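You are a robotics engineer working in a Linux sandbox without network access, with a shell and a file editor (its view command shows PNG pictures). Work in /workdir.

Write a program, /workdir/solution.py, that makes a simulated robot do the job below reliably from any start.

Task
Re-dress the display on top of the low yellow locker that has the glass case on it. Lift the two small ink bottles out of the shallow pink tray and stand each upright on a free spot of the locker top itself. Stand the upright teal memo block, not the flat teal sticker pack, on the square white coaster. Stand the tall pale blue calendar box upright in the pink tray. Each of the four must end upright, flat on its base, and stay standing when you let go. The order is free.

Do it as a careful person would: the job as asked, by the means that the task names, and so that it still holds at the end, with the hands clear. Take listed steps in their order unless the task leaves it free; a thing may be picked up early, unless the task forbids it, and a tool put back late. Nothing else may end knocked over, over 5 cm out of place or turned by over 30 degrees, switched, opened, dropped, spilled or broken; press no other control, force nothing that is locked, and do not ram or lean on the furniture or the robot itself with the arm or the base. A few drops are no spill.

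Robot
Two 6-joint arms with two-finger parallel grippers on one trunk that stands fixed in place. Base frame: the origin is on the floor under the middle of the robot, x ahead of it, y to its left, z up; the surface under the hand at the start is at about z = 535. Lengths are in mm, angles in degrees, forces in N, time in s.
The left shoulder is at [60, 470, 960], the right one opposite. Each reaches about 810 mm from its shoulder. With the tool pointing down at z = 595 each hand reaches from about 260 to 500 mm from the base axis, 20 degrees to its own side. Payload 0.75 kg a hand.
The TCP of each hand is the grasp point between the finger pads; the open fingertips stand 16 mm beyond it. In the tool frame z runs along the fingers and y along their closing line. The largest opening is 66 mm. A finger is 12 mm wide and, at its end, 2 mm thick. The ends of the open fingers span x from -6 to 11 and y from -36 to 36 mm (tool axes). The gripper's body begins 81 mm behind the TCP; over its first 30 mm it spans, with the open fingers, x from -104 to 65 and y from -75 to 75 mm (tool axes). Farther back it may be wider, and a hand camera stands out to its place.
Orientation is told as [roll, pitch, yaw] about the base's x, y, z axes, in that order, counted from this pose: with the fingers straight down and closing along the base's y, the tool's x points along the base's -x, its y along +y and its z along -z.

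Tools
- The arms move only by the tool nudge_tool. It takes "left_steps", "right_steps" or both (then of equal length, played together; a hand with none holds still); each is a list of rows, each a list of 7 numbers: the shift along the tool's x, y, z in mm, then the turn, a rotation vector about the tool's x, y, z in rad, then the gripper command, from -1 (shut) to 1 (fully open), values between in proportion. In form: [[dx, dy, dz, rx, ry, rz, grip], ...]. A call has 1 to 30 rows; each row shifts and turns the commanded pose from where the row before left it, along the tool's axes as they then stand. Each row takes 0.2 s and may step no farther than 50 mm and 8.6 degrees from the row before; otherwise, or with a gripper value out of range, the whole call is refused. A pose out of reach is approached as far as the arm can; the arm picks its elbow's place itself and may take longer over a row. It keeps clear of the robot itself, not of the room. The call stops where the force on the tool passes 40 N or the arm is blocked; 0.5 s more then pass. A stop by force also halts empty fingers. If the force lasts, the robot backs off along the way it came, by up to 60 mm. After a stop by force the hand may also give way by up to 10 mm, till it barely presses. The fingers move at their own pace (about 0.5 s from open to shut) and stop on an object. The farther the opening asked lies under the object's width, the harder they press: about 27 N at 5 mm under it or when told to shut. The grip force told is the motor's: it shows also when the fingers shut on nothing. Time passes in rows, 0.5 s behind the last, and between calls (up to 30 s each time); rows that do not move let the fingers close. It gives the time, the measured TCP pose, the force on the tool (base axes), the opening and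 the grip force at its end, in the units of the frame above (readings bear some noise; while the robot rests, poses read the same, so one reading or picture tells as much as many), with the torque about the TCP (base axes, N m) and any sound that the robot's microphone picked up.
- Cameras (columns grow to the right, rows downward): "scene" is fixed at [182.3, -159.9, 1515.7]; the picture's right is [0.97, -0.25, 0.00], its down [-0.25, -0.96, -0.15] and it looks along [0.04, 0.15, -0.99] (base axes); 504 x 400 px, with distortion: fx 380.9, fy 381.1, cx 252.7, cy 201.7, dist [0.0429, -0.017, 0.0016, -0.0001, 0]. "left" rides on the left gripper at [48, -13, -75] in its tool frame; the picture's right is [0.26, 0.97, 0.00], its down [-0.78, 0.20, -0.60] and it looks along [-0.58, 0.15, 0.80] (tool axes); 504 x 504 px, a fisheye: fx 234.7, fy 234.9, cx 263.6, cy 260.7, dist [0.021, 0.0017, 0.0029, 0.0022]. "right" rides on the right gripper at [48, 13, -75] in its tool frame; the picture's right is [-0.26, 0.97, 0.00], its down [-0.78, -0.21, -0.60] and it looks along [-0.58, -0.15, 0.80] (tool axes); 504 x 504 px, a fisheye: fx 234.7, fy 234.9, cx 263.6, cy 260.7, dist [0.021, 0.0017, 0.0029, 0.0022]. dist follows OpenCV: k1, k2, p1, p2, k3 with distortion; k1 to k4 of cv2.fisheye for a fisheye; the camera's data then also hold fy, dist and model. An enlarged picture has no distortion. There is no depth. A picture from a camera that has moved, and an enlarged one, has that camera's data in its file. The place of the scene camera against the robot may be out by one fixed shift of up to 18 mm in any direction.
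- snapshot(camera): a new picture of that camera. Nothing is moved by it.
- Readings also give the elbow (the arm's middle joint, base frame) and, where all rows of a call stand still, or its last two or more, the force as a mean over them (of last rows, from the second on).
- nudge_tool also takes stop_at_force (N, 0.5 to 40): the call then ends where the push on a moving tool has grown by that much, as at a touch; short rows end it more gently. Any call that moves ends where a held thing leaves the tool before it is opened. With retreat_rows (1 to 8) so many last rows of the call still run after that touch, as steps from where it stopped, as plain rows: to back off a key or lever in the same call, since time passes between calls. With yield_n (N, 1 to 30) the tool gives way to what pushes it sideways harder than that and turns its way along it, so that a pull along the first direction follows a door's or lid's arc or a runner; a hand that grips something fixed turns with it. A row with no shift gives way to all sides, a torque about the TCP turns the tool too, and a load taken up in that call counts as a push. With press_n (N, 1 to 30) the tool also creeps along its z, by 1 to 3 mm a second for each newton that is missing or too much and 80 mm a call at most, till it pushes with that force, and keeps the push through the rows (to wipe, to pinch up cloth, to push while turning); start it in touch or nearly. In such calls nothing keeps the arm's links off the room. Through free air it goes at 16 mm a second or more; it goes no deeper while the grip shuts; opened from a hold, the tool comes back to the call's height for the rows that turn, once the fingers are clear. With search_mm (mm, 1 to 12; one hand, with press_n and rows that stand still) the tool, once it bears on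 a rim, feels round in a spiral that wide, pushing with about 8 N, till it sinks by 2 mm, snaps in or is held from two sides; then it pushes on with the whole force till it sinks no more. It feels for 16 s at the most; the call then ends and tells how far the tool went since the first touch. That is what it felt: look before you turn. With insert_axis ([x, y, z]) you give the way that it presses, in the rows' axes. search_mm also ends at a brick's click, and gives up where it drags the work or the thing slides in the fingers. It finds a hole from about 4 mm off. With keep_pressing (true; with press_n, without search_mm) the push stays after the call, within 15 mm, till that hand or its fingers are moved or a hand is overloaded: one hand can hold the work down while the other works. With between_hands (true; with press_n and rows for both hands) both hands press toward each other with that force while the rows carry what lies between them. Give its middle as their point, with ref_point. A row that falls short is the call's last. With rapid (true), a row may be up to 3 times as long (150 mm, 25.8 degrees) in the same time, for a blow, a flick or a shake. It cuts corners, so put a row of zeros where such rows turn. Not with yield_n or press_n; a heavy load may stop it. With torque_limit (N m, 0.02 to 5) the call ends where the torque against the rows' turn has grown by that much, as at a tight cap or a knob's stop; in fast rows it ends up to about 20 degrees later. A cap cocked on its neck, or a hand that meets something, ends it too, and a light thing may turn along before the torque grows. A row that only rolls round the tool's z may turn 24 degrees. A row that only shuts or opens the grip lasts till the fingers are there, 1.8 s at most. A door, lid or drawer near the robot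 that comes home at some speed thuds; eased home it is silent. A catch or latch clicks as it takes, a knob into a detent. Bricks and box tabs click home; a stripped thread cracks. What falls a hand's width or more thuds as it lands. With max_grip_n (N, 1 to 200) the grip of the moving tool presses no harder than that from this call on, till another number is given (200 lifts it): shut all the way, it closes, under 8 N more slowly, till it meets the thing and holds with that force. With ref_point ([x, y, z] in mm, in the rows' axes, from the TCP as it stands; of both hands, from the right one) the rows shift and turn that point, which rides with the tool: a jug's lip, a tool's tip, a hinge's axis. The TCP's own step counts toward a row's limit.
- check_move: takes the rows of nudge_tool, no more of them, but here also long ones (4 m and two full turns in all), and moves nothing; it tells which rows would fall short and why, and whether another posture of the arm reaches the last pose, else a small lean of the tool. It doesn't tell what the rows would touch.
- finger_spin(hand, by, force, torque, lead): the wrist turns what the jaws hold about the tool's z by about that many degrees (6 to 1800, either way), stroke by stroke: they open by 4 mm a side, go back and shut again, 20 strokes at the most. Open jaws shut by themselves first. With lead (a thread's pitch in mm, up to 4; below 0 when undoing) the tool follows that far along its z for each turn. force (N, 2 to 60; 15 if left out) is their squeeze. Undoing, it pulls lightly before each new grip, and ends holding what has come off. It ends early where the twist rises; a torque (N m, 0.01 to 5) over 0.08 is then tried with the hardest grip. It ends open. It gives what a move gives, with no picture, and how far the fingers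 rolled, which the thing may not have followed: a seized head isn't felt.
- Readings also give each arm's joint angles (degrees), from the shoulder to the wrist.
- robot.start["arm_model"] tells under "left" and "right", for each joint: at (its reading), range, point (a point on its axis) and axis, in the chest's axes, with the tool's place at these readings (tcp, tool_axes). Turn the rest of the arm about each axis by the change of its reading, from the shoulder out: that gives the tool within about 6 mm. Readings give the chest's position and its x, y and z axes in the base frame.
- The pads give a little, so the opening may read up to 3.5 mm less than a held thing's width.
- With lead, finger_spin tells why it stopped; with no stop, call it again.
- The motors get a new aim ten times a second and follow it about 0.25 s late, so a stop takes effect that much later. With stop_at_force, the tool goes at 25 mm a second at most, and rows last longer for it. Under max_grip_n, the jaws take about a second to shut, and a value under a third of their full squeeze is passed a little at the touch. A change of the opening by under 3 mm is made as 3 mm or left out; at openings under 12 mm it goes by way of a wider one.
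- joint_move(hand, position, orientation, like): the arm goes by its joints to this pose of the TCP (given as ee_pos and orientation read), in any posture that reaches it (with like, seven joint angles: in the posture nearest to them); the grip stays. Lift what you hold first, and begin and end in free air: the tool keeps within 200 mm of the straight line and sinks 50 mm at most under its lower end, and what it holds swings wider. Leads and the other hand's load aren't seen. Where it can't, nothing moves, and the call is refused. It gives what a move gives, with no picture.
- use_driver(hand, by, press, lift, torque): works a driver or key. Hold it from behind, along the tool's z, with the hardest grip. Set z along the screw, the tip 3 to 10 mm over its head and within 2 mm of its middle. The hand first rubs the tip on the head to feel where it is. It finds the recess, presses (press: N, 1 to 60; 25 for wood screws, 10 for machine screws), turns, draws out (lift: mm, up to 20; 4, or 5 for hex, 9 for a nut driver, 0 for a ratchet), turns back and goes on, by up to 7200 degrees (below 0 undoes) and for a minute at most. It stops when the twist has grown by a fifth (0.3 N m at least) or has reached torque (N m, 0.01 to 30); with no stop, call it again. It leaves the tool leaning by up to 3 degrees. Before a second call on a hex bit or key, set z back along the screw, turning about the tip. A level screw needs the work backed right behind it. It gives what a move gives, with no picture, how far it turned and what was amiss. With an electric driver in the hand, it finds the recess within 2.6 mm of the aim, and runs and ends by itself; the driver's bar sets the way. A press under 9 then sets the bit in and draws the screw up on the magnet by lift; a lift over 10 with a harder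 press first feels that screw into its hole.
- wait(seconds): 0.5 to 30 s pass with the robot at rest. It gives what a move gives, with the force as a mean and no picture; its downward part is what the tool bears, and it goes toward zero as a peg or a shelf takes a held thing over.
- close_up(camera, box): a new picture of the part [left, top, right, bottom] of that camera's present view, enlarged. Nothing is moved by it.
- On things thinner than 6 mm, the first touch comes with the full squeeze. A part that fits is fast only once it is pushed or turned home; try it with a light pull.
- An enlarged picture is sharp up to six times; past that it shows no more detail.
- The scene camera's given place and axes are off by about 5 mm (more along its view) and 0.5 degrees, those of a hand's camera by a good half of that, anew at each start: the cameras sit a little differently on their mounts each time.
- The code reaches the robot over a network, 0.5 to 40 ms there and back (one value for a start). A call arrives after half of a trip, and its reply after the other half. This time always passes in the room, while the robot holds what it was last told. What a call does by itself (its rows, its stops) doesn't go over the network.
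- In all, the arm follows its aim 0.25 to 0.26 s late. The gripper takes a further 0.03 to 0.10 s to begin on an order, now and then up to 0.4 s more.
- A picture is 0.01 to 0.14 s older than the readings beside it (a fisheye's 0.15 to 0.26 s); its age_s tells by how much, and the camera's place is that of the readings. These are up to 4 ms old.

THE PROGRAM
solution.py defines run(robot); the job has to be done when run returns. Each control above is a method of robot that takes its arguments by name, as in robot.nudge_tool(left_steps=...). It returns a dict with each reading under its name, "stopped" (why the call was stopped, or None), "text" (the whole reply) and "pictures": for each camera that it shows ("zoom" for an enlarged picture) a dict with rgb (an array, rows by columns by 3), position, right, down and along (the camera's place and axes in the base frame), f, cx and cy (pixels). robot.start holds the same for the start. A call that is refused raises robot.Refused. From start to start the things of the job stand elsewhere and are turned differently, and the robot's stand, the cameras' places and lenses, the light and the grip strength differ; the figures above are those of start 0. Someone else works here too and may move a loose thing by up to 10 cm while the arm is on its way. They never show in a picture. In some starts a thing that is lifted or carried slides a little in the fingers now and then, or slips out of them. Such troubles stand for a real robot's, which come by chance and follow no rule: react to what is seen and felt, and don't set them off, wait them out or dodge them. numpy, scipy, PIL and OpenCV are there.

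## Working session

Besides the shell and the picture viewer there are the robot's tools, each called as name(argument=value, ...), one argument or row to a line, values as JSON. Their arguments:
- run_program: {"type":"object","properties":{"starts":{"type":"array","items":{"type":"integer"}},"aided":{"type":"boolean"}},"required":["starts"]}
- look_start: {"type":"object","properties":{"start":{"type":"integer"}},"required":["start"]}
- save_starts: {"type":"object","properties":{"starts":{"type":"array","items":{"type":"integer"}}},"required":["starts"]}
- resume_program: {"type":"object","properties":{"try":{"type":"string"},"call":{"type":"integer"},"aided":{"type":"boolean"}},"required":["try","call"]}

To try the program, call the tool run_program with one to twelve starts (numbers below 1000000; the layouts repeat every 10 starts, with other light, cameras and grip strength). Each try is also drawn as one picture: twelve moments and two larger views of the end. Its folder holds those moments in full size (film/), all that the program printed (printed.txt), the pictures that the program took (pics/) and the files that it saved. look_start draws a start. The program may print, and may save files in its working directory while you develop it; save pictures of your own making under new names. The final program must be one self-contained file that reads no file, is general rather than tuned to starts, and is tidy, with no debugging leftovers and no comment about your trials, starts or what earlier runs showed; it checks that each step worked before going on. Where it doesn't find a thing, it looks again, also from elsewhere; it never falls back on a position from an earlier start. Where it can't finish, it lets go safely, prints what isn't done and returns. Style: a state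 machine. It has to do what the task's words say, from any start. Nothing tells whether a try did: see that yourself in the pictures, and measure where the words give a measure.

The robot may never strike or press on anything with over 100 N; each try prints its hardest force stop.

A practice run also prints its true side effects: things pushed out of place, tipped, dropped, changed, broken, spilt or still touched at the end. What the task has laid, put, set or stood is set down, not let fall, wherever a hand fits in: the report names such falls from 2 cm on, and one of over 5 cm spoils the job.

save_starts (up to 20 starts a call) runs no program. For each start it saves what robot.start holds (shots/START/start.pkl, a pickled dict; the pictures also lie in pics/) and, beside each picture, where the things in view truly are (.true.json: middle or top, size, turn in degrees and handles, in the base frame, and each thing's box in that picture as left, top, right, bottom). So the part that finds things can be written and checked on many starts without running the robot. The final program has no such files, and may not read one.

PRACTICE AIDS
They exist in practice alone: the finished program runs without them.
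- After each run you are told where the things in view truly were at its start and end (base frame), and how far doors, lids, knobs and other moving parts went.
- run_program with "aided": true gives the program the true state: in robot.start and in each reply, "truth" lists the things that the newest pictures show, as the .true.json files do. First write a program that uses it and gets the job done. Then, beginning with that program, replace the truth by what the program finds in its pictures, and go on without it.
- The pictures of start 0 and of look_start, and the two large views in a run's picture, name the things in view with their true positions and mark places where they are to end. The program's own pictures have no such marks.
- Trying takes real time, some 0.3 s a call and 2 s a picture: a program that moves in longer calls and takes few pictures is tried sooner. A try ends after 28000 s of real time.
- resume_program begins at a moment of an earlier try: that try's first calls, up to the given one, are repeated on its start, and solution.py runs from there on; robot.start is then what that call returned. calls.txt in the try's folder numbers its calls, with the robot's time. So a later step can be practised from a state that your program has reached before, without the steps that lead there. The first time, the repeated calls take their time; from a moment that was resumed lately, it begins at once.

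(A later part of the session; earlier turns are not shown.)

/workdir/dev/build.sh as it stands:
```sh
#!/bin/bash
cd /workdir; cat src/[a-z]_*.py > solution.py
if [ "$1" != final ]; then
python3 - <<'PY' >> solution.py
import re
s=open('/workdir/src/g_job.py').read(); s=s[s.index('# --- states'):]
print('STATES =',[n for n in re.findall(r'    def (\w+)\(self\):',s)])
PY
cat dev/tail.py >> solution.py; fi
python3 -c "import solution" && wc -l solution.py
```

```bash
cd /workdir && cat src/c_view.py src/f_plan.py
```

```text
# ------------------------------------------------------------------ pictures

def lens_pose(picture):
    axes = np.array([picture[k] for k in ("right", "down", "along")], float).T
    return frame(picture["position"], Rotation.from_matrix(axes).as_rotvec())


def patches(pixels, gap):
    """The groups of these pixels that lie within gap of each other, the largest first."""
    groups = cv2.connectedComponents(cv2.dilate(pixels.astype(np.uint8), np.ones((gap, gap))))[1] * pixels
    sizes = np.bincount(groups.ravel())[1:]
    return [groups == 1 + k for k in np.argsort(-sizes) if sizes[k] > 20]


def hull(pixels):
    filled = np.zeros(pixels.shape, np.uint8)
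    return cv2.fillConvexPoly(filled, cv2.convexHull(cv2.findNonZero(pixels.astype(np.uint8))), 1) > 0


def largest_patch(pixels):
    groups = patches(cv2.medianBlur(pixels.astype(np.uint8), 3) > 0, 13)
    return (hull(groups[0]) if groups else np.zeros(pixels.shape)).astype(np.float32)


class View:
    """One picture with its lens. Colours are told relative to the locker's yellow."""

    def __init__(self, picture):
        self.lens = picture
        self.f = picture["f"]
        self.pose = lens_pose(picture)
        self.screens = []  # (solid, pose, grow) of the robot's parts
        self.rgb = picture["rgb"].astype(np.float32)
        self.colours = self.classify()
        self.inside = np.zeros(self.rgb.shape[:2], np.float32)
        self.inside[3:-3, 3:-3] = 1
        if picture.get("model") == "fisheye":
            row, column = np.indices(self.inside.shape)
            self.inside *= np.hypot(column - picture["cx"], row - picture["cy"]) < 1.11 * self.f

    def classify(self):
        """For each colour, how well each pixel fits it (0 to 1)."""
        log = np.log(cv2.GaussianBlur(self.rgb, (0, 0), 0.7) + 6)
        light, red, blue = log[..., 1], log[..., 0] - log[..., 1], log[..., 2] - log[..., 1]
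        top = (blue < -0.35) & (np.abs(red - 0.07) < 0.2) & (light > np.log(50))
        if top.sum() > 500:
            top &= light >= np.percentile(light[top], 40)
            typical = [np.median(c[top]) for c in (light, red, blue)]
        else:
            typical = np.log(150), 0.1, -0.56
        light, red, blue = (c - np.float32(t) for c, t in zip((light, red, blue), typical))
        blue = blue * np.float32(-0.56 / typical[2])

        def band(x, a, b, c, d):
            return np.minimum(ramp(x, a, b), ramp(x, d, c))

        lit = ramp(light, -1.6, -1.3)
        bleached = ramp(log[..., 1], np.log(246), np.log(259))
        pale = ramp(blue, 0.22, 0.36) * ramp(light, -1.0, -0.7)
        yellow = ramp(blue, 0.28, 0.16) * band(red, -0.28, -0.18, 0.1, 0.18) * lit
        pink = ramp(red, 0.07, 0.16) * ramp(blue, 0.16, 0.3) * ramp(light + red, -1.4, -1.1)
        ground = np.maximum(yellow, pink)
        return {
            "yellow": yellow,
            "pink": pink,
            "teal": ramp(red - 0.13 * bleached, -0.25, -0.36) * band(blue, 0.08, 0.2, 0.62, 0.75) * lit,
            "white": pale * band(red, -0.26, -0.19, 0.0, 0.07),
            "cream": pale * band(red, -0.16, -0.11, 0.07, 0.14),
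            "pale blue": pale * band(red, -0.42, -0.32, -0.07, 0.0) * ramp(blue, 0.3, 0.48),
            "mint": pale * band(red, -0.4, -0.33, -0.17, -0.1) * ramp(blue, 0.66, 0.58),
            "salmon": pale * band(red, 0.0, 0.06, 0.18, 0.25),
            "dark": ramp(light + red, 0.0, -0.3) * (1 - ground),
            "not ground": 1 - ground,
            "shelf blue": largest_patch((blue - red > 1.02) & (blue > 0.68) & (lit > 0.5)),
            "ground": ground,
        }

    def grain(self, faint):
        """Each pixel's edge as a complex number that tells its direction, whichever side is the brighter."""
        log = np.log(cv2.GaussianBlur(self.rgb, (0, 0), 1) + 12)
        square = ((cv2.Sobel(log, -1, 1, 0) + 1j * cv2.Sobel(log, -1, 0, 1)) ** 2).sum(2)
        return square / (np.abs(square) + faint)

    @property
    def eye(self):
        return self.pose[:3, 3]

    def project(self, points):
        lens = self.lens
        x, y, z = np.moveaxis(((points - self.eye) @ self.pose[:3, :3]).astype(np.float32), -1, 0)
        k = [float(v) for v in lens.get("dist", [0] * 5)]
        if lens.get("model") == "fisheye":
            radius = np.hypot(x, y) + 1e-6
            angle = np.arctan2(radius, z)
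            r2 = angle * angle
            scale = angle * (1 + r2 * (k[0] + r2 * (k[1] + r2 * (k[2] + r2 * k[3])))) / radius
            x, y = x * scale, y * scale
        else:
            x, y = (np.clip(c / np.maximum(z, 1), -2, 2) for c in (x, y))
            r2 = x * x + y * y
            scale = 1 + r2 * (k[0] + r2 * (k[1] + r2 * k[4]))
            x, y = (x * scale + 2 * k[2] * x * y + k[3] * (r2 + 2 * x * x),
                    y * scale + 2 * k[3] * x * y + k[2] * (r2 + 2 * y * y))
        return x * self.f + lens["cx"], y * lens.get("fy", self.f) + lens["cy"]

    def sample(self, image, points):
        """The image's values where these points appear."""
        shape = points.shape[:-1]
        count = int(np.prod(shape))
        maps = [np.resize(c.astype(np.float32), (count // 1024 + 1, 1024))
                for c in self.project(points)]
        values = cv2.remap(image, *maps, cv2.INTER_LINEAR)
        return values.reshape((-1,) + image.shape[2:])[:count].reshape(shape + image.shape[2:])

    def sees(self, points, screens=()):
        """Which points are in the picture and neither behind the robot nor behind the screens."""
        seen = self.sample(self.inside, points) > 0.99
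        for solid, pose, grow in [*self.screens, *screens]:
            seen[seen] = ~solid.hides(pose, self.eye, points[seen], grow)
        return seen

    def mask(self, solids):
        """The pixels that these (solid, pose) pairs cover."""
        covered = np.zeros(self.inside.shape, np.float32)
        for solid, pose in solids:
            points = placed(pose, solid.skin)
            points = points[unit(points - self.eye) @ self.pose[:3, 2] > 0.2]
            if len(points):
                hull = cv2.convexHull(np.stack(self.project(points), -1).round().astype(np.int32))
                cv2.fillConvexPoly(covered, hull, 1)
        return covered

    def pixel(self, points):
        """The size of a pixel at these points."""
        return np.linalg.norm(points - self.eye, axis=-1, keepdims=True) / self.f

    def edges(self, colour, points, outward, reach):
        """How many pixels outward of each point this colour ends, and where an end was found."""
        step = outward * self.pixel(points)
        offsets = np.arange(-reach - 3, reach + 3.1, 0.5)
        lines = points[:, None] + step[:, None] * offsets[:, None]
        fit = self.sample(self.colours[colour], lines)
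        mean = (fit[:, :-4] + fit[:, 1:-3] + fit[:, 2:-2] + fit[:, 3:-1] + fit[:, 4:]) / 5
        drop = mean[:, :-8] - mean[:, 8:] + 0.2 * (fit[:, 5:-7] - fit[:, 7:-5])
        best = np.argmax(drop * (1 - 0.4 * np.abs(offsets[6:-6]) / reach), 1)
        found = drop[np.arange(len(points)), best] > 0.45
        where = offsets[6:-6][best]
        for _ in range(2):  # the share of the inner colour, blind to shade on the background
            across = where[:, None] + np.arange(-3, 3.1, 0.5)
            rgb = self.sample(self.rgb, points[:, None] + step[:, None] * across[..., None])
            outer = rgb[:, -2:].mean(1)
            contrast = rgb[:, :3].mean(1) - outer
            probe = contrast - 0.8 * unit(outer) * (contrast * unit(outer)).sum(1, keepdims=True)
            share = ((rgb[:, 2:-2] - outer[:, None]) * probe[:, None]).sum(2)
            share /= (contrast * probe).sum(1, keepdims=True) + 1e-6
            where = where - 2.25 + 0.5 * np.clip(share, 0, 1).sum(1)
        found &= np.linalg.norm(contrast, axis=1) > 12
        found &= self.sample(self.inside, points + step * (where[:, None] + 2)) > 0.99
        return where, found

    def likeness(self, thing, poses, free):
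        """For many poses: how well the thing's colours fill its outline and end there, in the free pixels."""
        product = 1
        for solid in thing.shown:
            points, outward, rim = solid.outline(poses, self.eye)
            sight = unit(points - self.eye)
            for other in thing.shown:
                if other is not solid:
                    rim &= ~other.hides(poses, self.eye, points)
            weight = rim * np.linalg.norm(np.cross(turned(poses, solid.tangents), sight), axis=-1)
            margin = outward * np.maximum(max(2.5, solid.radius / 45), 1.5 * self.pixel(points))
            colour = self.colours[solid.colour]
            around = (1 - 0.8 * colour) * (1 if thing.furniture else 0.6 + 0.4 * self.colours["ground"])
            inner, outer = (self.sample(np.dstack([self.rgb, image]), side[rim])
                            for image, side in ((colour, points - margin), (around, points + margin)))
            contrast = ramp(np.abs(inner - outer)[:, :3].max(1), 8, 30)
            fit = np.zeros(rim.shape)
            fit[rim] = inner[:, 3] * np.maximum(outer[:, 3], 0.5 * contrast)
            fit[rim] += (0.25 - fit[rim]) * (1 - self.sample(free, points[rim]))
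            product = product * ((weight * fit).sum(-1) + 0.3) / (weight.sum(-1) + 1)
        return product ** (1 / len(thing.shown))

    def agreement(self, thing, poses, field):
        """For many poses: how well the thing's edges follow the picture's; field holds grain and free pixels."""
        total = length = 0
        for solid, other in itertools.permutations(thing.shown):
            points = placed(poses, solid.points)
            first, second = ((turned(poses, solid.faces[:, k]) * (points - self.eye)).sum(-1) < 0 for k in (0, 1))
            sharp = solid.faces.prod(1).sum(-1) < 0.5
            shown = ((first != second) | (first & sharp)) & ~other.hides(poses, self.eye, points)
            points, tangents = points[shown], turned(poses, solid.tangents)[shown]
            right, down = np.subtract(self.project(points + tangents), self.project(points))
            real, imaginary, free = self.sample(field, points).T
            weight, fit = np.zeros((2,) + shown.shape)
            weight[shown] = free * np.hypot(right, down) * self.pixel(points)[:, 0] * solid.pitch
            fit[shown] = -((real - 1j * imaginary) * np.exp(2j * np.arctan2(down, right))).real
            total, length = total + (weight * fit).sum(-1), length + weight.sum(-1)
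        return total / (length + 75)

    def trace(self, thing, poses, free, freedom, stickiness):
        """The best agreement near the thing's pose or near these poses, and where; turning costs a little."""
        grain = self.grain(0.03)
        coarse, fine = (np.dstack([cv2.GaussianBlur(np.dstack([grain.real, grain.imag]), (0, 0), blur), free])
                        for blur in (2.5, 0.7))
        poses = poses[np.argsort(-self.agreement(thing, poses, coarse))[:300]]
        steps = np.random.default_rng(0).normal(size=(6, 300, 6)) * freedom
        steps[:, 0] = 0
        pivot, results = frame((0, 0, 0.6 * thing.size[2])), []
        for pose in [thing.pose, *poses[unlike(poses, 15)[:7]]]:
            for step, scale in zip(steps, (1, 1, 0.7, 0.5, 0.35, 0.25)):
                near = nudged(pose @ pivot, scale * step) @ inverse(pivot)
                twins = np.array([near, near @ flat(0, 0, 0, thing.period)])
                turns = np.linalg.norm(difference(thing.pose, twins)[..., 3:], axis=-1)
                scores = self.agreement(thing, near, fine if scale < 1 else coarse) - stickiness * turns.min(0) ** 0.5
                best = np.argmax(scores)
                pose = twins[np.argmin(turns[:, best]), best]
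            results.append((scores[best], pose))
        return max(results, key=lambda result: result[0])


# ------------------------------------------------------------------ planning

BASES = {"white-capped bottle": "locker", "black-capped bottle": "locker",
         "calendar box": "tray", "memo block": "coaster"}
HOVER = 85.0  # how far behind the grasp the hand stops to look
LIFT = 29.0  # how high things are carried: well clear of the tray's rim
STRAY = 80.0  # kept free round the old place of a thing that has gone astray
OVERHUNG = 80.0  # from this far behind the middle of the top, the shelf is too near


def backed(pose, distance):
    """The tool's pose drawn back along its fingers."""
    return pose @ frame(vec(0, 0, -distance))


def gaps(solid, poses, other, pose):
    """The distance of a solid at many poses from another one, where it is under 30 mm."""
    gap = other.distance(pose, placed(poses, solid.centre[None])[:, 0]) - solid.radius
    near = gap < 30
    if near.any():
        gap[near] = np.minimum(other.distance(pose, placed(poses[near], solid.skin)).min(-1),
                               solid.distance(poses[near], placed(pose, other.skin)).min(-1))
    return gap


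def cheapest(costs, count):
    order = np.argsort(costs)[:count]
    return order[costs[order] < BARRED]


class Planner:
    """Chooses grasps, places and ways by their cost in reach and clearance."""

    def __init__(self, world):
        self.world = world
        self.tried = []  # tool poses of earlier grasps, not to be repeated if there are others
        self.hurried = False  # the held thing is to be put down as near by as can be

    def crowding(self, parts, poses, ignore=None):
        """A cost for bringing these parts near anything but the ignored thing."""
        parts = [(solid, poses @ local) for solid, local in parts]
        cost = np.max([self.world.chart.crowding(placed(at, solid.skin)) for solid, at in parts], 0)
        for thing in self.world.known:
            for other in thing.hard if thing is not ignore else ():
                gap = np.min([gaps(solid, at, other, thing.pose) for solid, at in parts], 0)
                tall = placed(thing.pose, other.corners)[:, 2].max() > TOP + 20
                cost += closeness(gap, 25 if tall else 6)
        return cost

    def access(self, arm, thing, poses):
        """A cost for going in to these poses and out again with the hand open."""
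        way = [poses, backed(poses, 45), backed(poses, HOVER)]
        return np.max([self.crowding(arm.parts(OPEN), at, thing) for at in way], 0) + arm.strain(way[-1])

    def grasps(self, arm, thing):
        """Tool poses that hold the thing by two flat sides, with a cost for being awkward."""
        corners = placed(thing.pose, thing.solids[0].corners)
        bottom, top = corners[:, 2].min(), corners[:, 2].max()
        height = top - (30 if top - bottom > 60 else 15)
        poses, costs = [np.zeros((0, 4, 4))], [[]]
        for axis, width in zip(thing.pose[:3, :3].T, thing.size):
            if width > OPEN - 15 or abs(axis[2]) > 0.5:
                continue
            length = np.ptp(corners @ np.cross(axis, (0, 0, 1)))
            flip, lean, skew, along, higher = grid([0, 180], np.arange(-48, 49, 6), np.arange(-12, 13, 4),
                                                   [-0.3, -0.15, 0, 0.15, 0.3], [0, 4, 9, 14])
            level = flat(*thing.middle[:2], height, np.arctan2(axis[1], axis[0]) + (flip - 90) * DEG)
            poses.append(level @ frame(vec(along * length, 0, higher), vec(0, lean * DEG, 0))
                         @ frame(turn=vec(skew * DEG, 0, 0)) @ TOOL_DOWN)
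            costs.append((lean / 20) ** 2 + (skew / 2.2) ** 2 + (12 * along) ** 2 + (higher / 5) ** 2)
        poses, costs = np.concatenate(poses), np.concatenate(costs)
        for pose in self.tried:
            costs = costs + 10 * ramp(offset(pose, poses), 25, 0)
        return poses, costs + 0.002 * offset(arm.pose, poses)

    def room(self, thing, spots, height=0):
        """How much free space the thing would have all round it at this height over these spots."""
        world = self.world
        room = [world.chart.read(world.chart.to_clutter, spots) - 15, world.inland(spots) - 15]
        room += [] if height else [world.chart.read(world.chart.to_doubt, spots)]
        room += [other.solids[0].distance(other.pose, spots + (0, 0, 2)) - STRAY * other.astray
                 for other in world.known if other is not thing and not other.furniture and other.top > TOP + height]
        return np.min(room, 0) - np.hypot(*thing.size[:2]) / 2

    def spots(self, arm, thing):
        """Free spots on the locker top, with a cost for being far, tight or in the way of later work."""
        world = self.world
        spots = world.chart.cells[::4, ::4].reshape(-1, 3)
        spots = spots[placed(inverse(world.things["locker"].pose), spots)[:, 0] < OVERHUNG]
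        room = self.room(thing, spots)
        cost = 8 * ramp(room, 40, 10) ** 2 + BARRED * (room < 10)
        reach = np.linalg.norm((spots - arm.shoulder)[:, :2], axis=1)
        cost += 3 * ramp(reach, 450, 560) + BARRED * (reach > 590)
        home = world.things[BASES[thing.name]]
        aim = thing if self.hurried or home.furniture or not home.known else home
        cost += np.linalg.norm(spots - aim.pose[:3, 3], axis=1) / (25 if self.hurried else 100)
        lanes = np.linspace(vec(*thing.pose[:2, 3], TOP), spots, 9)[1:]
        cost += 10 * ramp(self.room(thing, lanes, LIFT).min(0), 10, -40)
        for name in ("calendar box", "memo block"):
            other, base = world.things[name], world.things[BASES[name]]
            if other is not thing and other.known and base.known:
                spin = (heading(base.pose) - heading(other.pose) + np.pi / 2) % np.pi - np.pi / 2
                end = flat(*base.pose[:3, 3], heading(other.pose) + spin)
                sweep = between(other.pose, end, spin, np.linspace(0, 1, 12))
                cost += 16 * ramp(other.solids[0].distance(sweep, spots + (0, 0, 30)).min(0), 55, 25)
        best = cheapest(cost, 200)
        spots, cost = spots[best], cost[best]
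        for other in world.known:
            if thing.small and other.small and other is not thing and other.bottom > TOP + 2 and len(best):
                lanes = np.linspace(other.pose[:3, 3], spots, 9)  # that bottle will need a spot and a way, too
                near = np.linalg.norm(lanes[:, None] - spots[:, None], axis=-1).min(0)
                cost = cost + (cost - cost[0] + 14 * ramp(near, 90, 55)).min(1)
        return spots, cost

    def second_grasp(self, arm, thing, poses):
        """A cost for taking a bottle that lies at these poses from over its cap, so that it can be stood up."""
        middles = placed(poses, thing.solids[0].centre[None])[:, 0] + (0, 0, 4)
        tools = (frame(middles, vec(0, 0, np.arctan2(poses[:, 1, 2], poses[:, 0, 2])))
                 @ frame(turn=(0, 36 * DEG, 0)) @ flat(0, 0, 0, np.pi) @ TOOL_DOWN)
        costs = arm.strain(tools)
        within = costs < BARRED
        if within.any():
            costs[within] += self.access(arm, thing, tools[within])
        return costs

    def goals(self, arm, thing, base):
        """Poses for the thing on this base, with their costs."""
        if base.furniture:
            spots, costs = self.spots(arm, thing)
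            stances = thing.stances()
            index, yaw, tilt = grid(np.arange(len(spots)), heading(thing.pose) + np.arange(0, 360, 30) * DEG,
                                    np.arange(len(stances)))
            goals, costs = frame(spots[index], vec(0, 0, yaw)) @ stances[tilt], costs[index] + 3 * tilt ** 2
            lying = goals[:, 2, 2] < 0.5
            costs[lying] += 40 + self.second_grasp(arm, thing, goals[lying])
            return goals, costs
        yaw = np.arange(0, 360, 180 if base.name == "tray" else 45) * DEG
        return base.pose @ flat(0, 0, 4, yaw), 0.5 * np.abs(np.sin(2 * yaw))

    def pairs(self, arm, thing, base, grasps, costs, slack=0):
        """The cheapest pairs of one of these grasps and a goal, the best first: costs, grasps, goals."""
        goals, goal_costs = self.goals(arm, thing, base)
        i, j = grid(np.arange(len(grasps)), np.arange(len(goals)))
        totals = np.full(len(i), BARRED)
        if len(i):
            ends = goals[j] @ inverse(thing.pose) @ grasps[i]
            twist = np.abs(arm.joints(ends)[:, 5] - arm.joints(grasps)[i, 5])
            costs = costs[i] + goal_costs[j] + arm.strain(ends) + (0.6 if thing.small else 2) * twist
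            order = cheapest(costs, 3000)
            for batch in (order[k:k + 150] for k in range(0, len(order), 150)):
                if costs[batch[0]] < totals.min() + slack:
                    totals[batch] = costs[batch] + self.access(arm, thing, ends[batch])
        best = cheapest(totals, 400)
        return totals[best], grasps[i[best]], goals[j[best]]

    def pick(self, thing, base):
        """The best arm and grasp for taking the thing to this base."""
        plans = []
        for arm in self.world.arms:
            grasps, costs = self.grasps(arm, thing)
            if not len(grasps):
                continue
            costs = costs + arm.strain(grasps)
            if not thing.upright:
                costs += 40 * ramp(grasps[:, :3, 2] @ thing.pose[:3, 2], -0.65, -0.3)
            best = cheapest(costs, 1200)
            if not len(best):
                continue
            grasps, costs = grasps[best], costs[best] + self.access(arm, thing, grasps[best])
            costs += closeness(np.min([gaps(solid, grasps, own, thing.pose)
                                       for solid in arm.body for own in thing.hard], 0), 15)
            best = cheapest(costs, 500)
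            if base.furniture:  # there are many spots, so a few unlike grasps will do
                best = best[unlike(grasps[best], 12)[:24]]
            costs, grasps, _ = self.pairs(arm, thing, base, grasps[best], costs[best])
            plans += zip(costs[:1], [arm], grasps)
        return min(plans, key=lambda plan: plan[0], default=(BARRED, None, None))

    def delivery(self, arm, base):
        """The goal on this base for the held thing that is cheapest with the way there counted in."""
        thing, best, least = arm.load, None, BARRED
        costs, _, goals = self.pairs(arm, thing, base, arm.pose[None], np.zeros(1), slack=10)
        for k in unlike(goals, 45)[:8]:
            over = raised(goals[k], TOP + LIFT - goals[k, 2, 3]) @ inverse(thing.hold)
            cost = costs[k] + self.route(arm, over, least - costs[k] - 2)[0]
            if cost < least:
                best, least = goals[k], cost
        return best

    def refuge(self, arm):
        """A level place close by for the held thing and the corners of a low way there, if there is one."""
        thing, world = arm.load, self.world
        x, y, spin = grid(*[np.arange(-56, 57, 7)] * 2, np.array([0, -20, 20]) * DEG)
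        spots = thing.pose[:3, 3] + vec(x, y, 0)
        goals = flat(spots[:, 0], spots[:, 1], world.floor(spots), heading(thing.pose) + spin)
        feet = world.floor(placed(goals, block(0.7 * thing.size[0], thing.size[1] + 6, 0)))
        ends = goals @ inverse(thing.hold)
        costs = np.hypot(x, y) / 4 + 10 * np.abs(spin) + BARRED * (np.ptp(feet, axis=1) > 1)
        costs += self.risk(arm, raised(ends, 5)) + self.access(arm, thing, ends)
        if any(other.astray for other in world.known):
            costs += BARRED * (self.room(thing, spots * (1, 1, 0) + (0, 0, TOP)) < 0)
        best, least = (None, None), BARRED / 10
        for k, height in itertools.product(cheapest(costs, 12), (10, 21) if thing.pose[2, 2] > 0.7 else ()):
            way = [raised(arm.pose, max(0, TOP + height - thing.bottom)),
                   raised(ends[k], TOP + height - goals[k, 2, 3])]
            cost = costs[k] + height / 2 + self.risk(arm, arm.line(*way, 15)).max()
            if cost < least:
                best, least = (goals[k], way), cost
        return best

    def risk(self, arm, poses):
        """A cost for passing through these poses with the hand as it is, and with what it holds."""
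        load = [(solid, arm.load.hold) for solid in arm.load.hard] if arm.load else []
        cost = arm.strain(poses) + self.crowding(arm.parts() + load, poses, arm.load)
        if arm.load:
            cost += closeness(self.world.inland((poses @ arm.load.hold)[:, :3, 3]) - 12, 35)
        return cost

    def retreat(self, arm, distance):
        """Where to draw the open hand back to: along its fingers, or more upward if the arm cannot do that."""
        upward, length = grid([0, 0.5, 1], distance * np.array([1, 0.5, 0.1]))
        poses = raised(backed(arm.pose, length * (1 - upward)), length * upward)
        return poses[np.argmin(self.risk(arm, poses) + 80 * upward + 3 * (distance - length))]

    def ways(self, arm, start, goal):
        """Corners of ways to the goal with a cost for being roundabout: straight, round or over, by the joints."""
        across = np.cross(unit((goal - start)[:3, 3]), (0, 0, 1))
        options = sorted(
            (lift / (3.5 if arm.load else 25) + abs(aside) / 40 + 0.3 * (along != 0.5) + (share != along),
             lift, aside, along, share)
            for lift in (0, 15, 45, 95, 150, 215) for aside in (0, -45, 45, -90, 90, -140, 140)
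            for along in (0.5, 0.25, 0.75) for share in (along, 0.0, 1.0))
        for cost, lift, aside, along, share in options:
            height = max(start[2, 3], goal[2, 3]) + lift
            first, last = (raised(pose, height - pose[2, 3]) for pose in (start, goal))
            via = between(first, last, arm.spin(first, last), np.array([share]))[0]
            via[:3, 3] = (first + along * (last - first))[:3, 3] + aside * across
            yield cost, [first] + ([via] if aside or share != along else []) + [last, goal]
        for lift in (0, 15, 45, 95, 150):
            first, last = raised(start, lift), raised(goal, lift)
            vias = arm.links(np.linspace(*arm.joints(np.array([first, last])), 6)[1:-1])[2]
            yield options[-1][0] + lift / 10, [first, *vias, last, goal]

    def route(self, arm, goal, budget=BARRED):
        """Cost and corners of the best clear way to the goal."""
        start = arm.pose
        ends = self.risk(arm, np.array([start, goal]))
        excused = ends[0] if ends[0] >= BARRED else 0  # from a tight place, it must only get no worse
        best, least = None, min(budget, BARRED / 2) + excused
        for cost, corners in self.ways(arm, start, goal) if ends[1] < BARRED else ():
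            if cost + ends.max() >= least:
                break
            corners = [b for a, b in zip([start] + corners, corners) if offset(a, b) > 0.01] or [goal]
            way = np.concatenate([arm.line(a, b, 30) for a, b in zip([start] + corners, corners)])
            risks = self.risk(arm, way)
            cost += risks.max() + 15 * (risks >= BARRED).sum()
            if cost < least:
                best, least = corners, cost
        return (least - excused, best) if best else (BARRED, None)
```

```bash
cd /workdir && dev/build.sh && cat dev/tail.py | head -60
```

```text
1864 solution.py


# ======================= development logging =======================
import pickle as _pk, time as _tm, traceback as _tb
_LOG = []; _TXT = []
def _say(*a): _TXT.append(' '.join(str(x) for x in a))
np.set_printoptions(precision=1, suppress=True, linewidth=200)
_D = np.array([1, 1, 1, 1 / DEG, 1 / DEG, 1 / DEG])
class _Rec:
    def __init__(s, robot): s._r = robot; s.start = robot.start; s.Refused = robot.Refused
    def __getattr__(s, name):
        def call(**k):
            r = getattr(s._r, name)(**k); d = {a: b for a, b in r.items() if a != 'text'}
            _LOG.append((name, k, d)); return r
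        return call
def _wrap(cls, name, after):
    f = getattr(cls, name)
    def g(self, *a, **k):
        t = _tm.process_time(); r = f(self, *a, **k); after(self, r, _tm.process_time() - t, *a, **k); return r
    g.__name__ = name; setattr(cls, name, g)
def _look(w, r, dt, cam, view, *a, **k):
    _say('#%d look' % len(_LOG), cam.name[0], '%.1fs' % dt, difference(cam.read, cam.pose) * _D, ' '.join('%s %d/%d' % (t.name[:3], t.sighting * 100, t.visible * 100) for t in w.known if t.visible > .1),
         *['hold %s' % (difference(np.eye(4), a.load.hold) * _D) for a in w.arms if a.load])
    _LOG[-1][2]['args'] = (bool(len(a[0])), a[1].name if a[1] else None)
    _LOG[-1][2]['belief'] = dict(view=view.pose, error=cam.error, things={t.name: (t.pose, t.sighting) for t in w.known})
def _follow(a, r, dt, poses, **k):
    d = _LOG[-1][2]
    _say('#%d  move' % len(_LOG), a.name[0], len(poses), poses[-1][:3, 3], 'err', difference(poses[-1], a.pose) * _D, 'F', np.array(d[a.name + '_ft_force']), 'w', a.opening)
def _pick(p, r, dt, thing, base):
    _say('pick', thing.name, '%.1fs cost %.1f' % (dt, r[0]), *([r[1].name, 'at', thing.pose[:3, 3], 'tool z', r[2][:3, 2].round(2).tolist(), 'q', r[1].joints(r[2]) / DEG] if r[0] < BARRED else []))
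_wrap(World, 'digest', _look); _wrap(Arm, 'follow', _follow); _wrap(Planner, 'pick', _pick)
_wrap(World, 'put', lambda w, r, dt, t, p: _say('  put', t.name, p[:3, 3], 'yaw %.0f up %.2f' % (np.arctan2(p[1, 0], p[0, 0]) / DEG, p[2, 2]), ''))
_wrap(Planner, 'route', lambda p, r, dt, arm, goal, *a: _say('  route %.1fs cost %.0f' % (dt, r[0]), *[c[:3, 3].round() for c in r[1] or ()]))
def _state(name):
    f = getattr(Job, name)
    def g(self): _say('==', name); return f(self)
    g.__name__ = name; setattr(Job, name, g)
for _n in STATES: _state(_n)
_print = print
def print(*a): _say('!!', *a); _print(*a)
def run(robot):
    job = Job(_Rec(robot))
    try: job.run()
    except Exception: _say(_tb.format_exc()); _print(_tb.format_exc())
    for t in job.world.known: _say('end', t.name, t.pose[:3, 3], '%.0f' % (np.arctan2(t.pose[1, 0], t.pose[0, 0]) / DEG))
    open('log.txt', 'w').write('\n'.join(_TXT) + '\n')
    _pk.dump(dict(start=dict(robot.start), log=_LOG, chart=(job.world.chart.seen, job.world.chart.bare)), open('log.pkl', 'wb'))
```

run_program(
  starts=[1080,1081,1082,1083,1084,1085],
  aided=true,
)

```text
start 1080: the program ran to its end; ended at 263 s after 163 calls; force stops 0; side effects: none; picture: runs/031_start1080/film.png
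truly, at the start (base frame, mm): ink bottle middle [375.0, -190.0, 567.0], turned -166.0 degrees; near locker top top [370.0, -190.0, 535.0], turned -90.0 degrees; ink bottle middle [357.0, -122.0, 567.0], turned -166.0 degrees; memo block middle [470.0, 173.0, 585.0], turned 67.0 degrees; coaster middle [270.0, 66.0, 537.0], turned -160.0 degrees; boxed desk calendar middle [297.0, -354.0, 590.0], turned 4.0 degrees; nib drying tray middle [366.0, -156.0, 542.0], turned -76.0 degrees; candy pouch middle [605.0, -262.0, 750.0], turned -91.0 degrees; wooden bookmark middle [470.0, 35.0, 640.0], turned -90.0 degrees; wooden bookmark middle [473.0, 35.0, 640.0], turned -90.0 degrees; wooden bookmark middle [476.0, 35.0, 640.0], turned -90.0 degrees; potted plant middle [598.0, -288.0, 1022.0], turned 61.0 degrees; display glass middle [460.0, 35.0, 600.0], turned 0.0 degrees; candy pouch middle [604.0, -134.0, 750.0], turned -89.0 degrees; candy pouch middle [671.0, -267.0, 750.0], turned -91.0 degrees; sticker pack middle [383.0, 166.0, 539.0], turned -90.0 degrees
truly, at the end (base frame, mm): ink bottle middle [438.0, -339.0, 563.0], turned -105.0 degrees; near locker top top [370.0, -190.0, 535.0], turned -90.0 degrees; ink bottle middle [469.0, -261.0, 563.0], turned 164.0 degrees; memo block middle [270.0, 63.0, 589.0], turned 20.0 degrees; coaster middle [270.0, 66.0, 537.0], turned -160.0 degrees; boxed desk calendar middle [367.0, -156.0, 594.0], turned 105.0 degrees; nib drying tray middle [366.0, -156.0, 542.0], turned -76.0 degrees; glass display case lid middle [409.0, -630.0, 633.0], turned to -0.0 degrees (shut 0.0, open 100.0); guest book middle [340.0, 450.0, 559.0], turned -86.0 degrees; enamel pin box middle [360.0, -490.0, 554.0], turned -91.0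 degrees; enamel pin box middle [440.0, -490.0, 574.0], turned -88.0 degrees; guest book middle [340.0, 450.0, 543.0], turned -90.0 degrees; enamel pin box middle [390.0, -580.0, 571.0], turned -85.0 degrees; prompt card deck middle [530.0, 425.0, 589.0], turned -90.0 degrees; prompt card deck middle [530.0, 515.0, 589.0], turned -90.0 degrees; glass display case middle [410.0, -630.0, 582.0], turned -90.0 degrees
truly, parts that move: glass display case lid turns from 0 (shut) to 100 (open) degrees: -0 at the start, -0 to -0 on the way, -0 at the end; near locker second door turns from 0 (shut) to 105 (open) degrees: 0 at the start, 0 to 0 on the way, 0 at the end; near locker third door turns from 0 (shut) to 105 (open) degrees: 0 at the start, 0 to 0 on the way, 0 at the end

start 1081: the program ran to its end; ended at 250 s after 154 calls; force stops 0; side effects: none; picture: runs/031_start1081/film.png
truly, at the start (base frame, mm): ink bottle middle [381.0, -101.0, 567.0], turned -131.0 degrees; near locker top top [420.0, -140.0, 535.0], turned -90.0 degrees; ink bottle middle [329.0, -55.0, 567.0], turned -131.0 degrees; memo block middle [538.0, 235.0, 585.0], turned 161.0 degrees; coaster middle [315.0, 111.0, 537.0], turned 70.0 degrees; boxed desk calendar middle [477.0, -250.0, 590.0], turned 158.0 degrees; nib drying tray middle [355.0, -78.0, 542.0], turned -41.0 degrees; wooden bookmark middle [520.0, 85.0, 640.0], turned -90.0 degrees; wooden bookmark middle [523.0, 85.0, 640.0], turned -90.0 degrees; wooden bookmark middle [526.0, 85.0, 640.0], turned -90.0 degrees; display glass middle [510.0, 85.0, 600.0], turned 0.0 degrees; candy pouch middle [655.0, -212.0, 750.0], turned -91.0 degrees; wooden bookmark middle [569.0, -24.0, 633.0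], turned -90.0 degrees; wooden bookmark middle [571.0, -24.0, 632.0], turned -90.0 degrees; wooden bookmark middle [574.0, -24.0, 633.0], turned -90.0 degrees; sticker pack middle [433.0, 216.0, 539.0], turned -90.0 degrees
truly, at the end (base frame, mm): ink bottle middle [343.0, -311.0, 563.0], turned 79.0 degrees; near locker top top [420.0, -140.0, 535.0], turned -90.0 degrees; ink bottle middle [328.0, -232.0, 563.0], turned 109.0 degrees; memo block middle [317.0, 110.0, 589.0], turned 70.0 degrees; coaster middle [315.0, 111.0, 537.0], turned 70.0 degrees; boxed desk calendar middle [355.0, -76.0, 594.0], turned 138.0 degrees; nib drying tray middle [355.0, -78.0, 542.0], turned -41.0 degrees; glass display case lid middle [459.0, -580.0, 633.0], turned to -0.0 degrees (shut 0.0, open 100.0); guest book middle [390.0, 500.0, 559.0], turned -86.0 degrees; enamel pin box middle [410.0, -440.0, 554.0], turned -91.0 degrees; enamel pin box middle [440.0, -530.0, 571.0], turned -85.0 degrees; guest book middle [390.0, 500.0, 543.0], turned -90.0 degrees; enamel pin box middle [490.0, -440.0, 574.0], turned -88.0 degrees; glass display case middle [460.0, -580.0, 582.0], turned -90.0 degrees; sticker pack middle [461.0, 333.0, 539.0], turned -75.0 degrees; enamel pin box middle [420.0, -630.0, 546.0], turned -96.0 degrees
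truly, parts that move: glass display case lid turns from 0 (shut) to 100 (open) degrees: -0 at the start, -0 to -0 on the way, -0 at the end; near locker second door turns from 0 (shut) to 105 (open) degrees: 0 at the start, 0 to 0 on the way, 0 at the end; near locker third door turns from 0 (shut) to 105 (open) degrees: 0 at the start, 0 to 0 on the way, 0 at the end

start 1082: the program ran to its end; ended at 313 s after 190 calls; force stops 0; side effects: none; picture: runs/031_start1082/film.png
truly, at the start (base frame, mm): ink bottle middle [312.0, -107.0, 567.0], turned 162.0 degrees; near locker top top [420.0, -140.0, 535.0], turned -90.0 degrees; ink bottle middle [334.0, -41.0, 567.0], turned 162.0 degrees; memo block middle [564.0, 337.0, 585.0], turned 5.0 degrees; coaster middle [351.0, 83.0, 537.0], turned -100.0 degrees; boxed desk calendar middle [365.0, -242.0, 590.0], turned 119.0 degrees; nib drying tray middle [323.0, -74.0, 542.0], turned -108.0 degrees; candy pouch middle [655.0, -212.0, 750.0], turned -91.0 degrees; candy pouch middle [654.0, -84.0, 750.0], turned -89.0 degrees; wooden bookmark middle [520.0, 85.0, 640.0], turned -90.0 degrees; wooden bookmark middle [523.0, 85.0, 640.0], turned -90.0 degrees; wooden bookmark middle [526.0, 85.0, 640.0], turned -90.0 degrees; wooden bookmark middle [569.0, -24.0, 633.0], turned -90.0 degrees; wooden bookmark middle [571.0, -24.0, 632.0], turned -90.0 degrees; wooden bookmark middle [574.0, -24.0, 633.0], turned -90.0 degrees; candy pouch middle [721.0, -217.0, 750.0], turned -91.0 degrees
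truly, at the end (base frame, mm): ink bottle middle [475.0, -266.0, 563.0], turned 72.0 degrees; near locker top top [420.0, -140.0, 535.0], turned -90.0 degrees; ink bottle middle [428.0, -137.0, 563.0], turned 102.0 degrees; memo block middle [352.0, 85.0, 589.0], turned -9.0 degrees; coaster middle [351.0, 83.0, 537.0], turned -100.0 degrees; boxed desk calendar middle [323.0, -72.0, 594.0], turned 73.0 degrees; nib drying tray middle [323.0, -73.0, 542.0], turned -107.0 degrees; glass display case lid middle [459.0, -580.0, 633.0], turned to -0.0 degrees (shut 0.0, open 100.0); guest book middle [390.0, 500.0, 559.0], turned -86.0 degrees; enamel pin box middle [410.0, -440.0, 554.0], turned -91.0 degrees; guest book middle [390.0, 500.0, 543.0], turned -90.0 degrees; enamel pin box middle [440.0, -530.0, 571.0], turned -85.0 degrees; enamel pin box middle [490.0, -440.0, 574.0], turned -88.0 degrees; glass display case middle [460.0, -580.0, 582.0], turned -90.0 degrees; sticker pack middle [461.0, 333.0, 539.0], turned -75.0 degrees; prompt card deck middle [580.0, 475.0, 589.0], turned -90.0 degrees
truly, parts that move: glass display case lid turns from 0 (shut) to 100 (open) degrees: -0 at the start, -0 to -0 on the way, -0 at the end; near locker second door turns from 0 (shut) to 105 (open) degrees: 0 at the start, 0 to 0 on the way, 0 at the end; near locker third door turns from 0 (shut) to 105 (open) degrees: 0 at the start, 0 to 0 on the way, 0 at the end
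carry: the calendar box does not sit in the fingers as it did

start 1083: the program ran to its end; ended at 297 s after 180 calls; force stops 0; side effects: none; picture: runs/031_start1083/film.png
truly, at the start (base frame, mm): ink bottle middle [293.0, -82.0, 567.0], turned 95.0 degrees; near locker top top [420.0, -140.0, 535.0], turned -90.0 degrees; ink bottle middle [363.0, -76.0, 567.0], turned 95.0 degrees; memo block middle [556.0, 268.0, 585.0], turned -60.0 degrees; coaster middle [398.0, 67.0, 537.0], turned -93.0 degrees; boxed desk calendar middle [421.0, -223.0, 590.0], turned -171.0 degrees; nib drying tray middle [328.0, -79.0, 542.0], turned -175.0 degrees; wooden bookmark middle [520.0, 85.0, 640.0], turned -90.0 degrees; wooden bookmark middle [523.0, 85.0, 640.0], turned -90.0 degrees; wooden bookmark middle [526.0, 85.0, 640.0], turned -90.0 degrees; candy pouch middle [655.0, -212.0, 750.0], turned -91.0 degrees; display glass middle [510.0, 85.0, 600.0], turned 0.0 degrees; enamel pin box middle [490.0, -440.0, 574.0], turned -88.0 degrees; sticker pack middle [433.0, 216.0, 539.0], turned -90.0 degrees; enamel pin box middle [410.0, -440.0, 554.0], turned -91.0 degrees; wooden bookmark middle [569.0, -24.0, 633.0], turned -90.0 degrees
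truly, at the end (base frame, mm): ink bottle middle [345.0, -341.0, 563.0], turned 2.0 degrees; near locker top top [420.0, -140.0, 535.0], turned -90.0 degrees; ink bottle middle [440.0, -325.0, 563.0], turned -86.0 degrees; memo block middle [399.0, 65.0, 589.0], turned -92.0 degrees; coaster middle [399.0, 66.0, 537.0], turned -93.0 degrees; boxed desk calendar middle [327.0, -77.0, 594.0], turned -176.0 degrees; nib drying tray middle [328.0, -79.0, 542.0], turned -175.0 degrees; glass display case lid middle [459.0, -580.0, 633.0], turned to -0.0 degrees (shut 0.0, open 100.0); guest book middle [390.0, 500.0, 559.0], turned -86.0 degrees; enamel pin box middle [410.0, -440.0, 554.0], turned -91.0 degrees; enamel pin box middle [440.0, -530.0, 571.0], turned -85.0 degrees; guest book middle [390.0, 500.0, 543.0], turned -90.0 degrees; enamel pin box middle [490.0, -440.0, 574.0], turned -88.0 degrees; glass display case middle [460.0, -580.0, 582.0], turned -90.0 degrees; sticker pack middle [461.0, 333.0, 539.0], turned -75.0 degrees; enamel pin box middle [420.0, -630.0, 546.0], turned -96.0 degrees
truly, parts that move: glass display case lid turns from 0 (shut) to 100 (open) degrees: -0 at the start, -0 to -0 on the way, -0 at the end; near locker second door turns from 0 (shut) to 105 (open) degrees: 0 at the start, 0 to 0 on the way, 0 at the end; near locker third door turns from 0 (shut) to 105 (open) degrees: 0 at the start, 0 to 0 on the way, 0 at the end

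start 1084: the program ran to its end; ended at 279 s after 159 calls; force stops 0; side effects: none; picture: runs/031_start1084/film.png
truly, at the start (base frame, mm): ink bottle middle [374.0, -128.0, 567.0], turned 149.0 degrees; near locker top top [420.0, -140.0, 535.0], turned -90.0 degrees; ink bottle middle [410.0, -68.0, 567.0], turned 149.0 degrees; memo block middle [548.0, 188.0, 585.0], turned -57.0 degrees; coaster middle [391.0, 111.0, 537.0], turned -64.0 degrees; boxed desk calendar middle [534.0, -263.0, 590.0], turned 141.0 degrees; nib drying tray middle [392.0, -98.0, 542.0], turned -121.0 degrees; wooden bookmark middle [520.0, 85.0, 640.0], turned -90.0 degrees; wooden bookmark middle [523.0, 85.0, 640.0], turned -90.0 degrees; wooden bookmark middle [526.0, 85.0, 640.0], turned -90.0 degrees; display glass middle [510.0, 85.0, 600.0], turned 0.0 degrees; candy pouch middle [655.0, -212.0, 750.0], turned -91.0 degrees; wooden bookmark middle [569.0, -24.0, 633.0], turned -90.0 degrees; wooden bookmark middle [571.0, -24.0, 632.0], turned -90.0 degrees; wooden bookmark middle [574.0, -24.0, 633.0], turned -90.0 degrees; potted plant middle [648.0, -238.0, 1022.0], turned 61.0 degrees
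truly, at the end (base frame, mm): ink bottle middle [345.0, -248.0, 563.0], turned -92.0 degrees; near locker top top [420.0, -140.0, 535.0], turned -90.0 degrees; ink bottle middle [408.0, -313.0, 563.0], turned 29.0 degrees; memo block middle [393.0, 108.0, 589.0], turned -108.0 degrees; coaster middle [391.0, 111.0, 537.0], turned -64.0 degrees; boxed desk calendar middle [393.0, -96.0, 594.0], turned 59.0 degrees; nib drying tray middle [392.0, -98.0, 542.0], turned -121.0 degrees; glass display case lid middle [459.0, -580.0, 633.0], turned to -0.0 degrees (shut 0.0, open 100.0); guest book middle [390.0, 500.0, 559.0], turned -86.0 degrees; enamel pin box middle [410.0, -440.0, 554.0], turned -91.0 degrees; enamel pin box middle [440.0, -530.0, 571.0], turned -85.0 degrees; guest book middle [390.0, 500.0, 543.0], turned -90.0 degrees; enamel pin box middle [490.0, -440.0, 574.0], turned -88.0 degrees; glass display case middle [460.0, -580.0, 582.0], turned -90.0 degrees; sticker pack middle [461.0, 333.0, 539.0], turned -75.0 degrees; enamel pin box middle [420.0, -630.0, 546.0], turned -96.0 degrees
truly, parts that move: glass display case lid turns from 0 (shut) to 100 (open) degrees: -0 at the start, -0 to -0 on the way, -0 at the end; near locker second door turns from 0 (shut) to 105 (open) degrees: 0 at the start, 0 to 0 on the way, 0 at the end; near locker third door turns from 0 (shut) to 105 (open) degrees: 0 at the start, 0 to 0 on the way, 0 at the end

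start 1085: the program ran to its end; ended at 261 s after 148 calls; force stops 0; side effects: none; picture: runs/031_start1085/film.png
truly, at the start (base frame, mm): ink bottle middle [309.0, -98.0, 567.0], turned 89.0 degrees; near locker top top [370.0, -140.0, 535.0], turned -90.0 degrees; ink bottle middle [379.0, -98.0, 567.0], turned 89.0 degrees; memo block middle [513.0, 221.0, 585.0], turned -40.0 degrees; coaster middle [282.0, 71.0, 537.0], turned -142.0 degrees; boxed desk calendar middle [360.0, -225.0, 590.0], turned 147.0 degrees; nib drying tray middle [344.0, -98.0, 542.0], turned 179.0 degrees; wooden bookmark middle [470.0, 85.0, 640.0], turned -90.0 degrees; wooden bookmark middle [473.0, 85.0, 640.0], turned -90.0 degrees; wooden bookmark middle [476.0, 85.0, 640.0], turned -90.0 degrees; candy pouch middle [605.0, -212.0, 750.0], turned -91.0 degrees; display glass middle [460.0, 85.0, 600.0], turned 0.0 degrees; candy pouch middle [604.0, -84.0, 750.0], turned -89.0 degrees; wooden bookmark middle [519.0, -24.0, 633.0], turned -90.0 degrees; wooden bookmark middle [521.0, -24.0, 632.0], turned -90.0 degrees; wooden bookmark middle [524.0, -24.0, 633.0], turned -90.0 degrees
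truly, at the end (base frame, mm): ink bottle middle [481.0, -300.0, 563.0], turned 119.0 degrees; near locker top top [370.0, -140.0, 535.0], turned -90.0 degrees; ink bottle middle [478.0, -206.0, 563.0], turned 150.0 degrees; memo block middle [282.0, 70.0, 589.0], turned -51.0 degrees; coaster middle [282.0, 71.0, 537.0], turned -141.0 degrees; boxed desk calendar middle [347.0, -94.0, 594.0], turned 179.0 degrees; nib drying tray middle [344.0, -98.0, 542.0], turned 179.0 degrees; glass display case lid middle [409.0, -580.0, 633.0], turned to -0.0 degrees (shut 0.0, open 100.0); guest book middle [340.0, 500.0, 559.0], turned -86.0 degrees; enamel pin box middle [360.0, -440.0, 554.0], turned -91.0 degrees; enamel pin box middle [390.0, -530.0, 571.0], turned -85.0 degrees; enamel pin box middle [440.0, -440.0, 574.0], turned -88.0 degrees; guest book middle [340.0, 500.0, 543.0], turned -90.0 degrees; glass display case middle [410.0, -580.0, 582.0], turned -90.0 degrees; sticker pack middle [411.0, 333.0, 539.0], turned -75.0 degrees; enamel pin box middle [370.0, -630.0, 546.0], turned -96.0 degrees
truly, parts that move: glass display case lid turns from 0 (shut) to 100 (open) degrees: -0 at the start, -0 to -0 on the way, -0 at the end; near locker second door turns from 0 (shut) to 105 (open) degrees: 0 at the start, 0 to 0 on the way, 0 at the end
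```

```bash
cd /workdir && OMP_NUM_THREADS=1 python3 dev/t_rel.py 'runs/031*' 2>&1 | head -40; OMP_NUM_THREADS=1 python3 dev/bumps.py 'runs/031*' 2>&1 | head -30
```

```text
Traceback (most recent call last):
  File "/workdir/dev/t_rel.py", line 16, in <module>
    for nm,m in(('bottle',(A[:,2]>31)&(A[:,2]<43)),('box',(A[:,2]<31)|(A[:,2]>43))):
                           ~^^^^^
IndexError: too many indices for array: array is 1-dimensional, but 2 were indexed
```

```bash
cd /workdir && cat dev/t_rel.py | head -30; cat dev/bumps.py | head -40
```

```text
import pickle,glob,sys,numpy as np
from scipy.spatial.transform import Rotation as R
np.set_printoptions(precision=1,suppress=True,linewidth=200)
A=[]
for run in sorted(r for g in sys.argv[1:] for r in glob.glob('/workdir/runs/'+g)):
    D=pickle.load(open(run+'/log.pkl','rb')); prev={}; hold=None; look=None
    for n,(name,k,r) in enumerate(D['log'],1):
        if name=='snapshot': look=r; continue
        h='left' if 'left_steps' in k else 'right'; g=k[h+'_steps'][-1][6]
        if h in prev and prev[h][0]<0 and g>0 and prev[h][1][h+'_gripper_width']>10:
            p=prev[h][1]; d=np.subtract(r[h+'_ee_pos'],p[h+'_ee_pos'])
            y=R.from_euler('xyz',p[h+'_orientation'],degrees=True).as_matrix()[:,1]
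            A.append((int(run.split('start')[1]),n,p[h+'_gripper_width'],d@y,d[2],p[h+'_ee_pos'][2],p[h+'_ft_force'][2],r[h+'_ft_force'][2]))
        prev[h]=(g,r)
A=np.array(A)
for nm,m in(('bottle',(A[:,2]>31)&(A[:,2]<43)),('box',(A[:,2]<31)|(A[:,2]>43))):
    b=A[m]; print(nm,len(b),'side',np.percentile(abs(b[:,3]),[50,90,97,100]),'dz',np.percentile(b[:,4],[0,10,50,90,100]),'F',np.percentile(b[:,6],[10,50,90]),np.percentile(b[:,7],[10,50,90,100]))
    print(b[np.argsort(-abs(b[:,3]))[:4]])
"""bumps.py RUNGLOB...: things that moved while no hand held them"""
import pickle,glob,sys,re,numpy as np
np.set_printoptions(precision=0,suppress=True)
for run in sorted(r for g in sys.argv[1:] for r in glob.glob('/workdir/runs/'+g)):
    D=pickle.load(open(run+'/log.pkl','rb')); S={}; st=th=''
    for l in open(run+'/log.txt'):
        if l.startswith('=='): st=l.split()[1]
        if l.startswith('pick'): th=l.split()[1][:3]
        m=re.match(r'#(\d+)',l)
        if m: S[int(m[1])]=(st,th,'hold' in l)
    last={}; out=[]; shut={'left':False,'right':False}; tcp={}; held=set()
    for n,(name,k,r) in enumerate(D['log'],1):
        for h in shut:
            if h+'_steps' in k: shut[h]=k[h+'_steps'][-1][6]<0; tcp[h]=np.array(r[h+'_ee_pos'])
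        if name!='snapshot': continue
        for x in r.get('truth',[]):
            if 'centre' not in x or x['name'] not in('ink bottle','memo block','coaster','boxed desk calendar','nib drying tray','display glass','sticker pack','glass display case'): continue
            c=np.array(x['centre'],float); L=last.setdefault(x['name'],[]); multi=x['name'] in('ink bottle','sticker pack','display glass')
            i=min(range(len(L)),key=lambda i:np.linalg.norm(L[i][0]-c),default=None)
            if i is None or (multi and len(L)<2 and np.linalg.norm(L[i][0]-c)>45): L.append([c,n]); continue
            d=c-L[i][0]; st,th,_=S.get(n,('?','?',0))
            mine={'whi':'ink bottle','bla':'ink bottle','mem':'memo block','cal':'boxed desk calendar'}.get(th)==x['name']
            if np.linalg.norm(d)>2.2 and not(mine and st not in('approach','survey','choose','finish') ): out.append('#%d-%d %s/%s %s %s'%(L[i][1],n,st,th,x['name'].split()[-1],d))
            L[i]=[c,n]
    F=max(np.linalg.norm(r[h+'_ft_force']) for name,k,r in D['log'] if name!='snapshot' for h in shut)
    print(run[-11:],'Fmax %.0f'%F,'; '.join(out))
```

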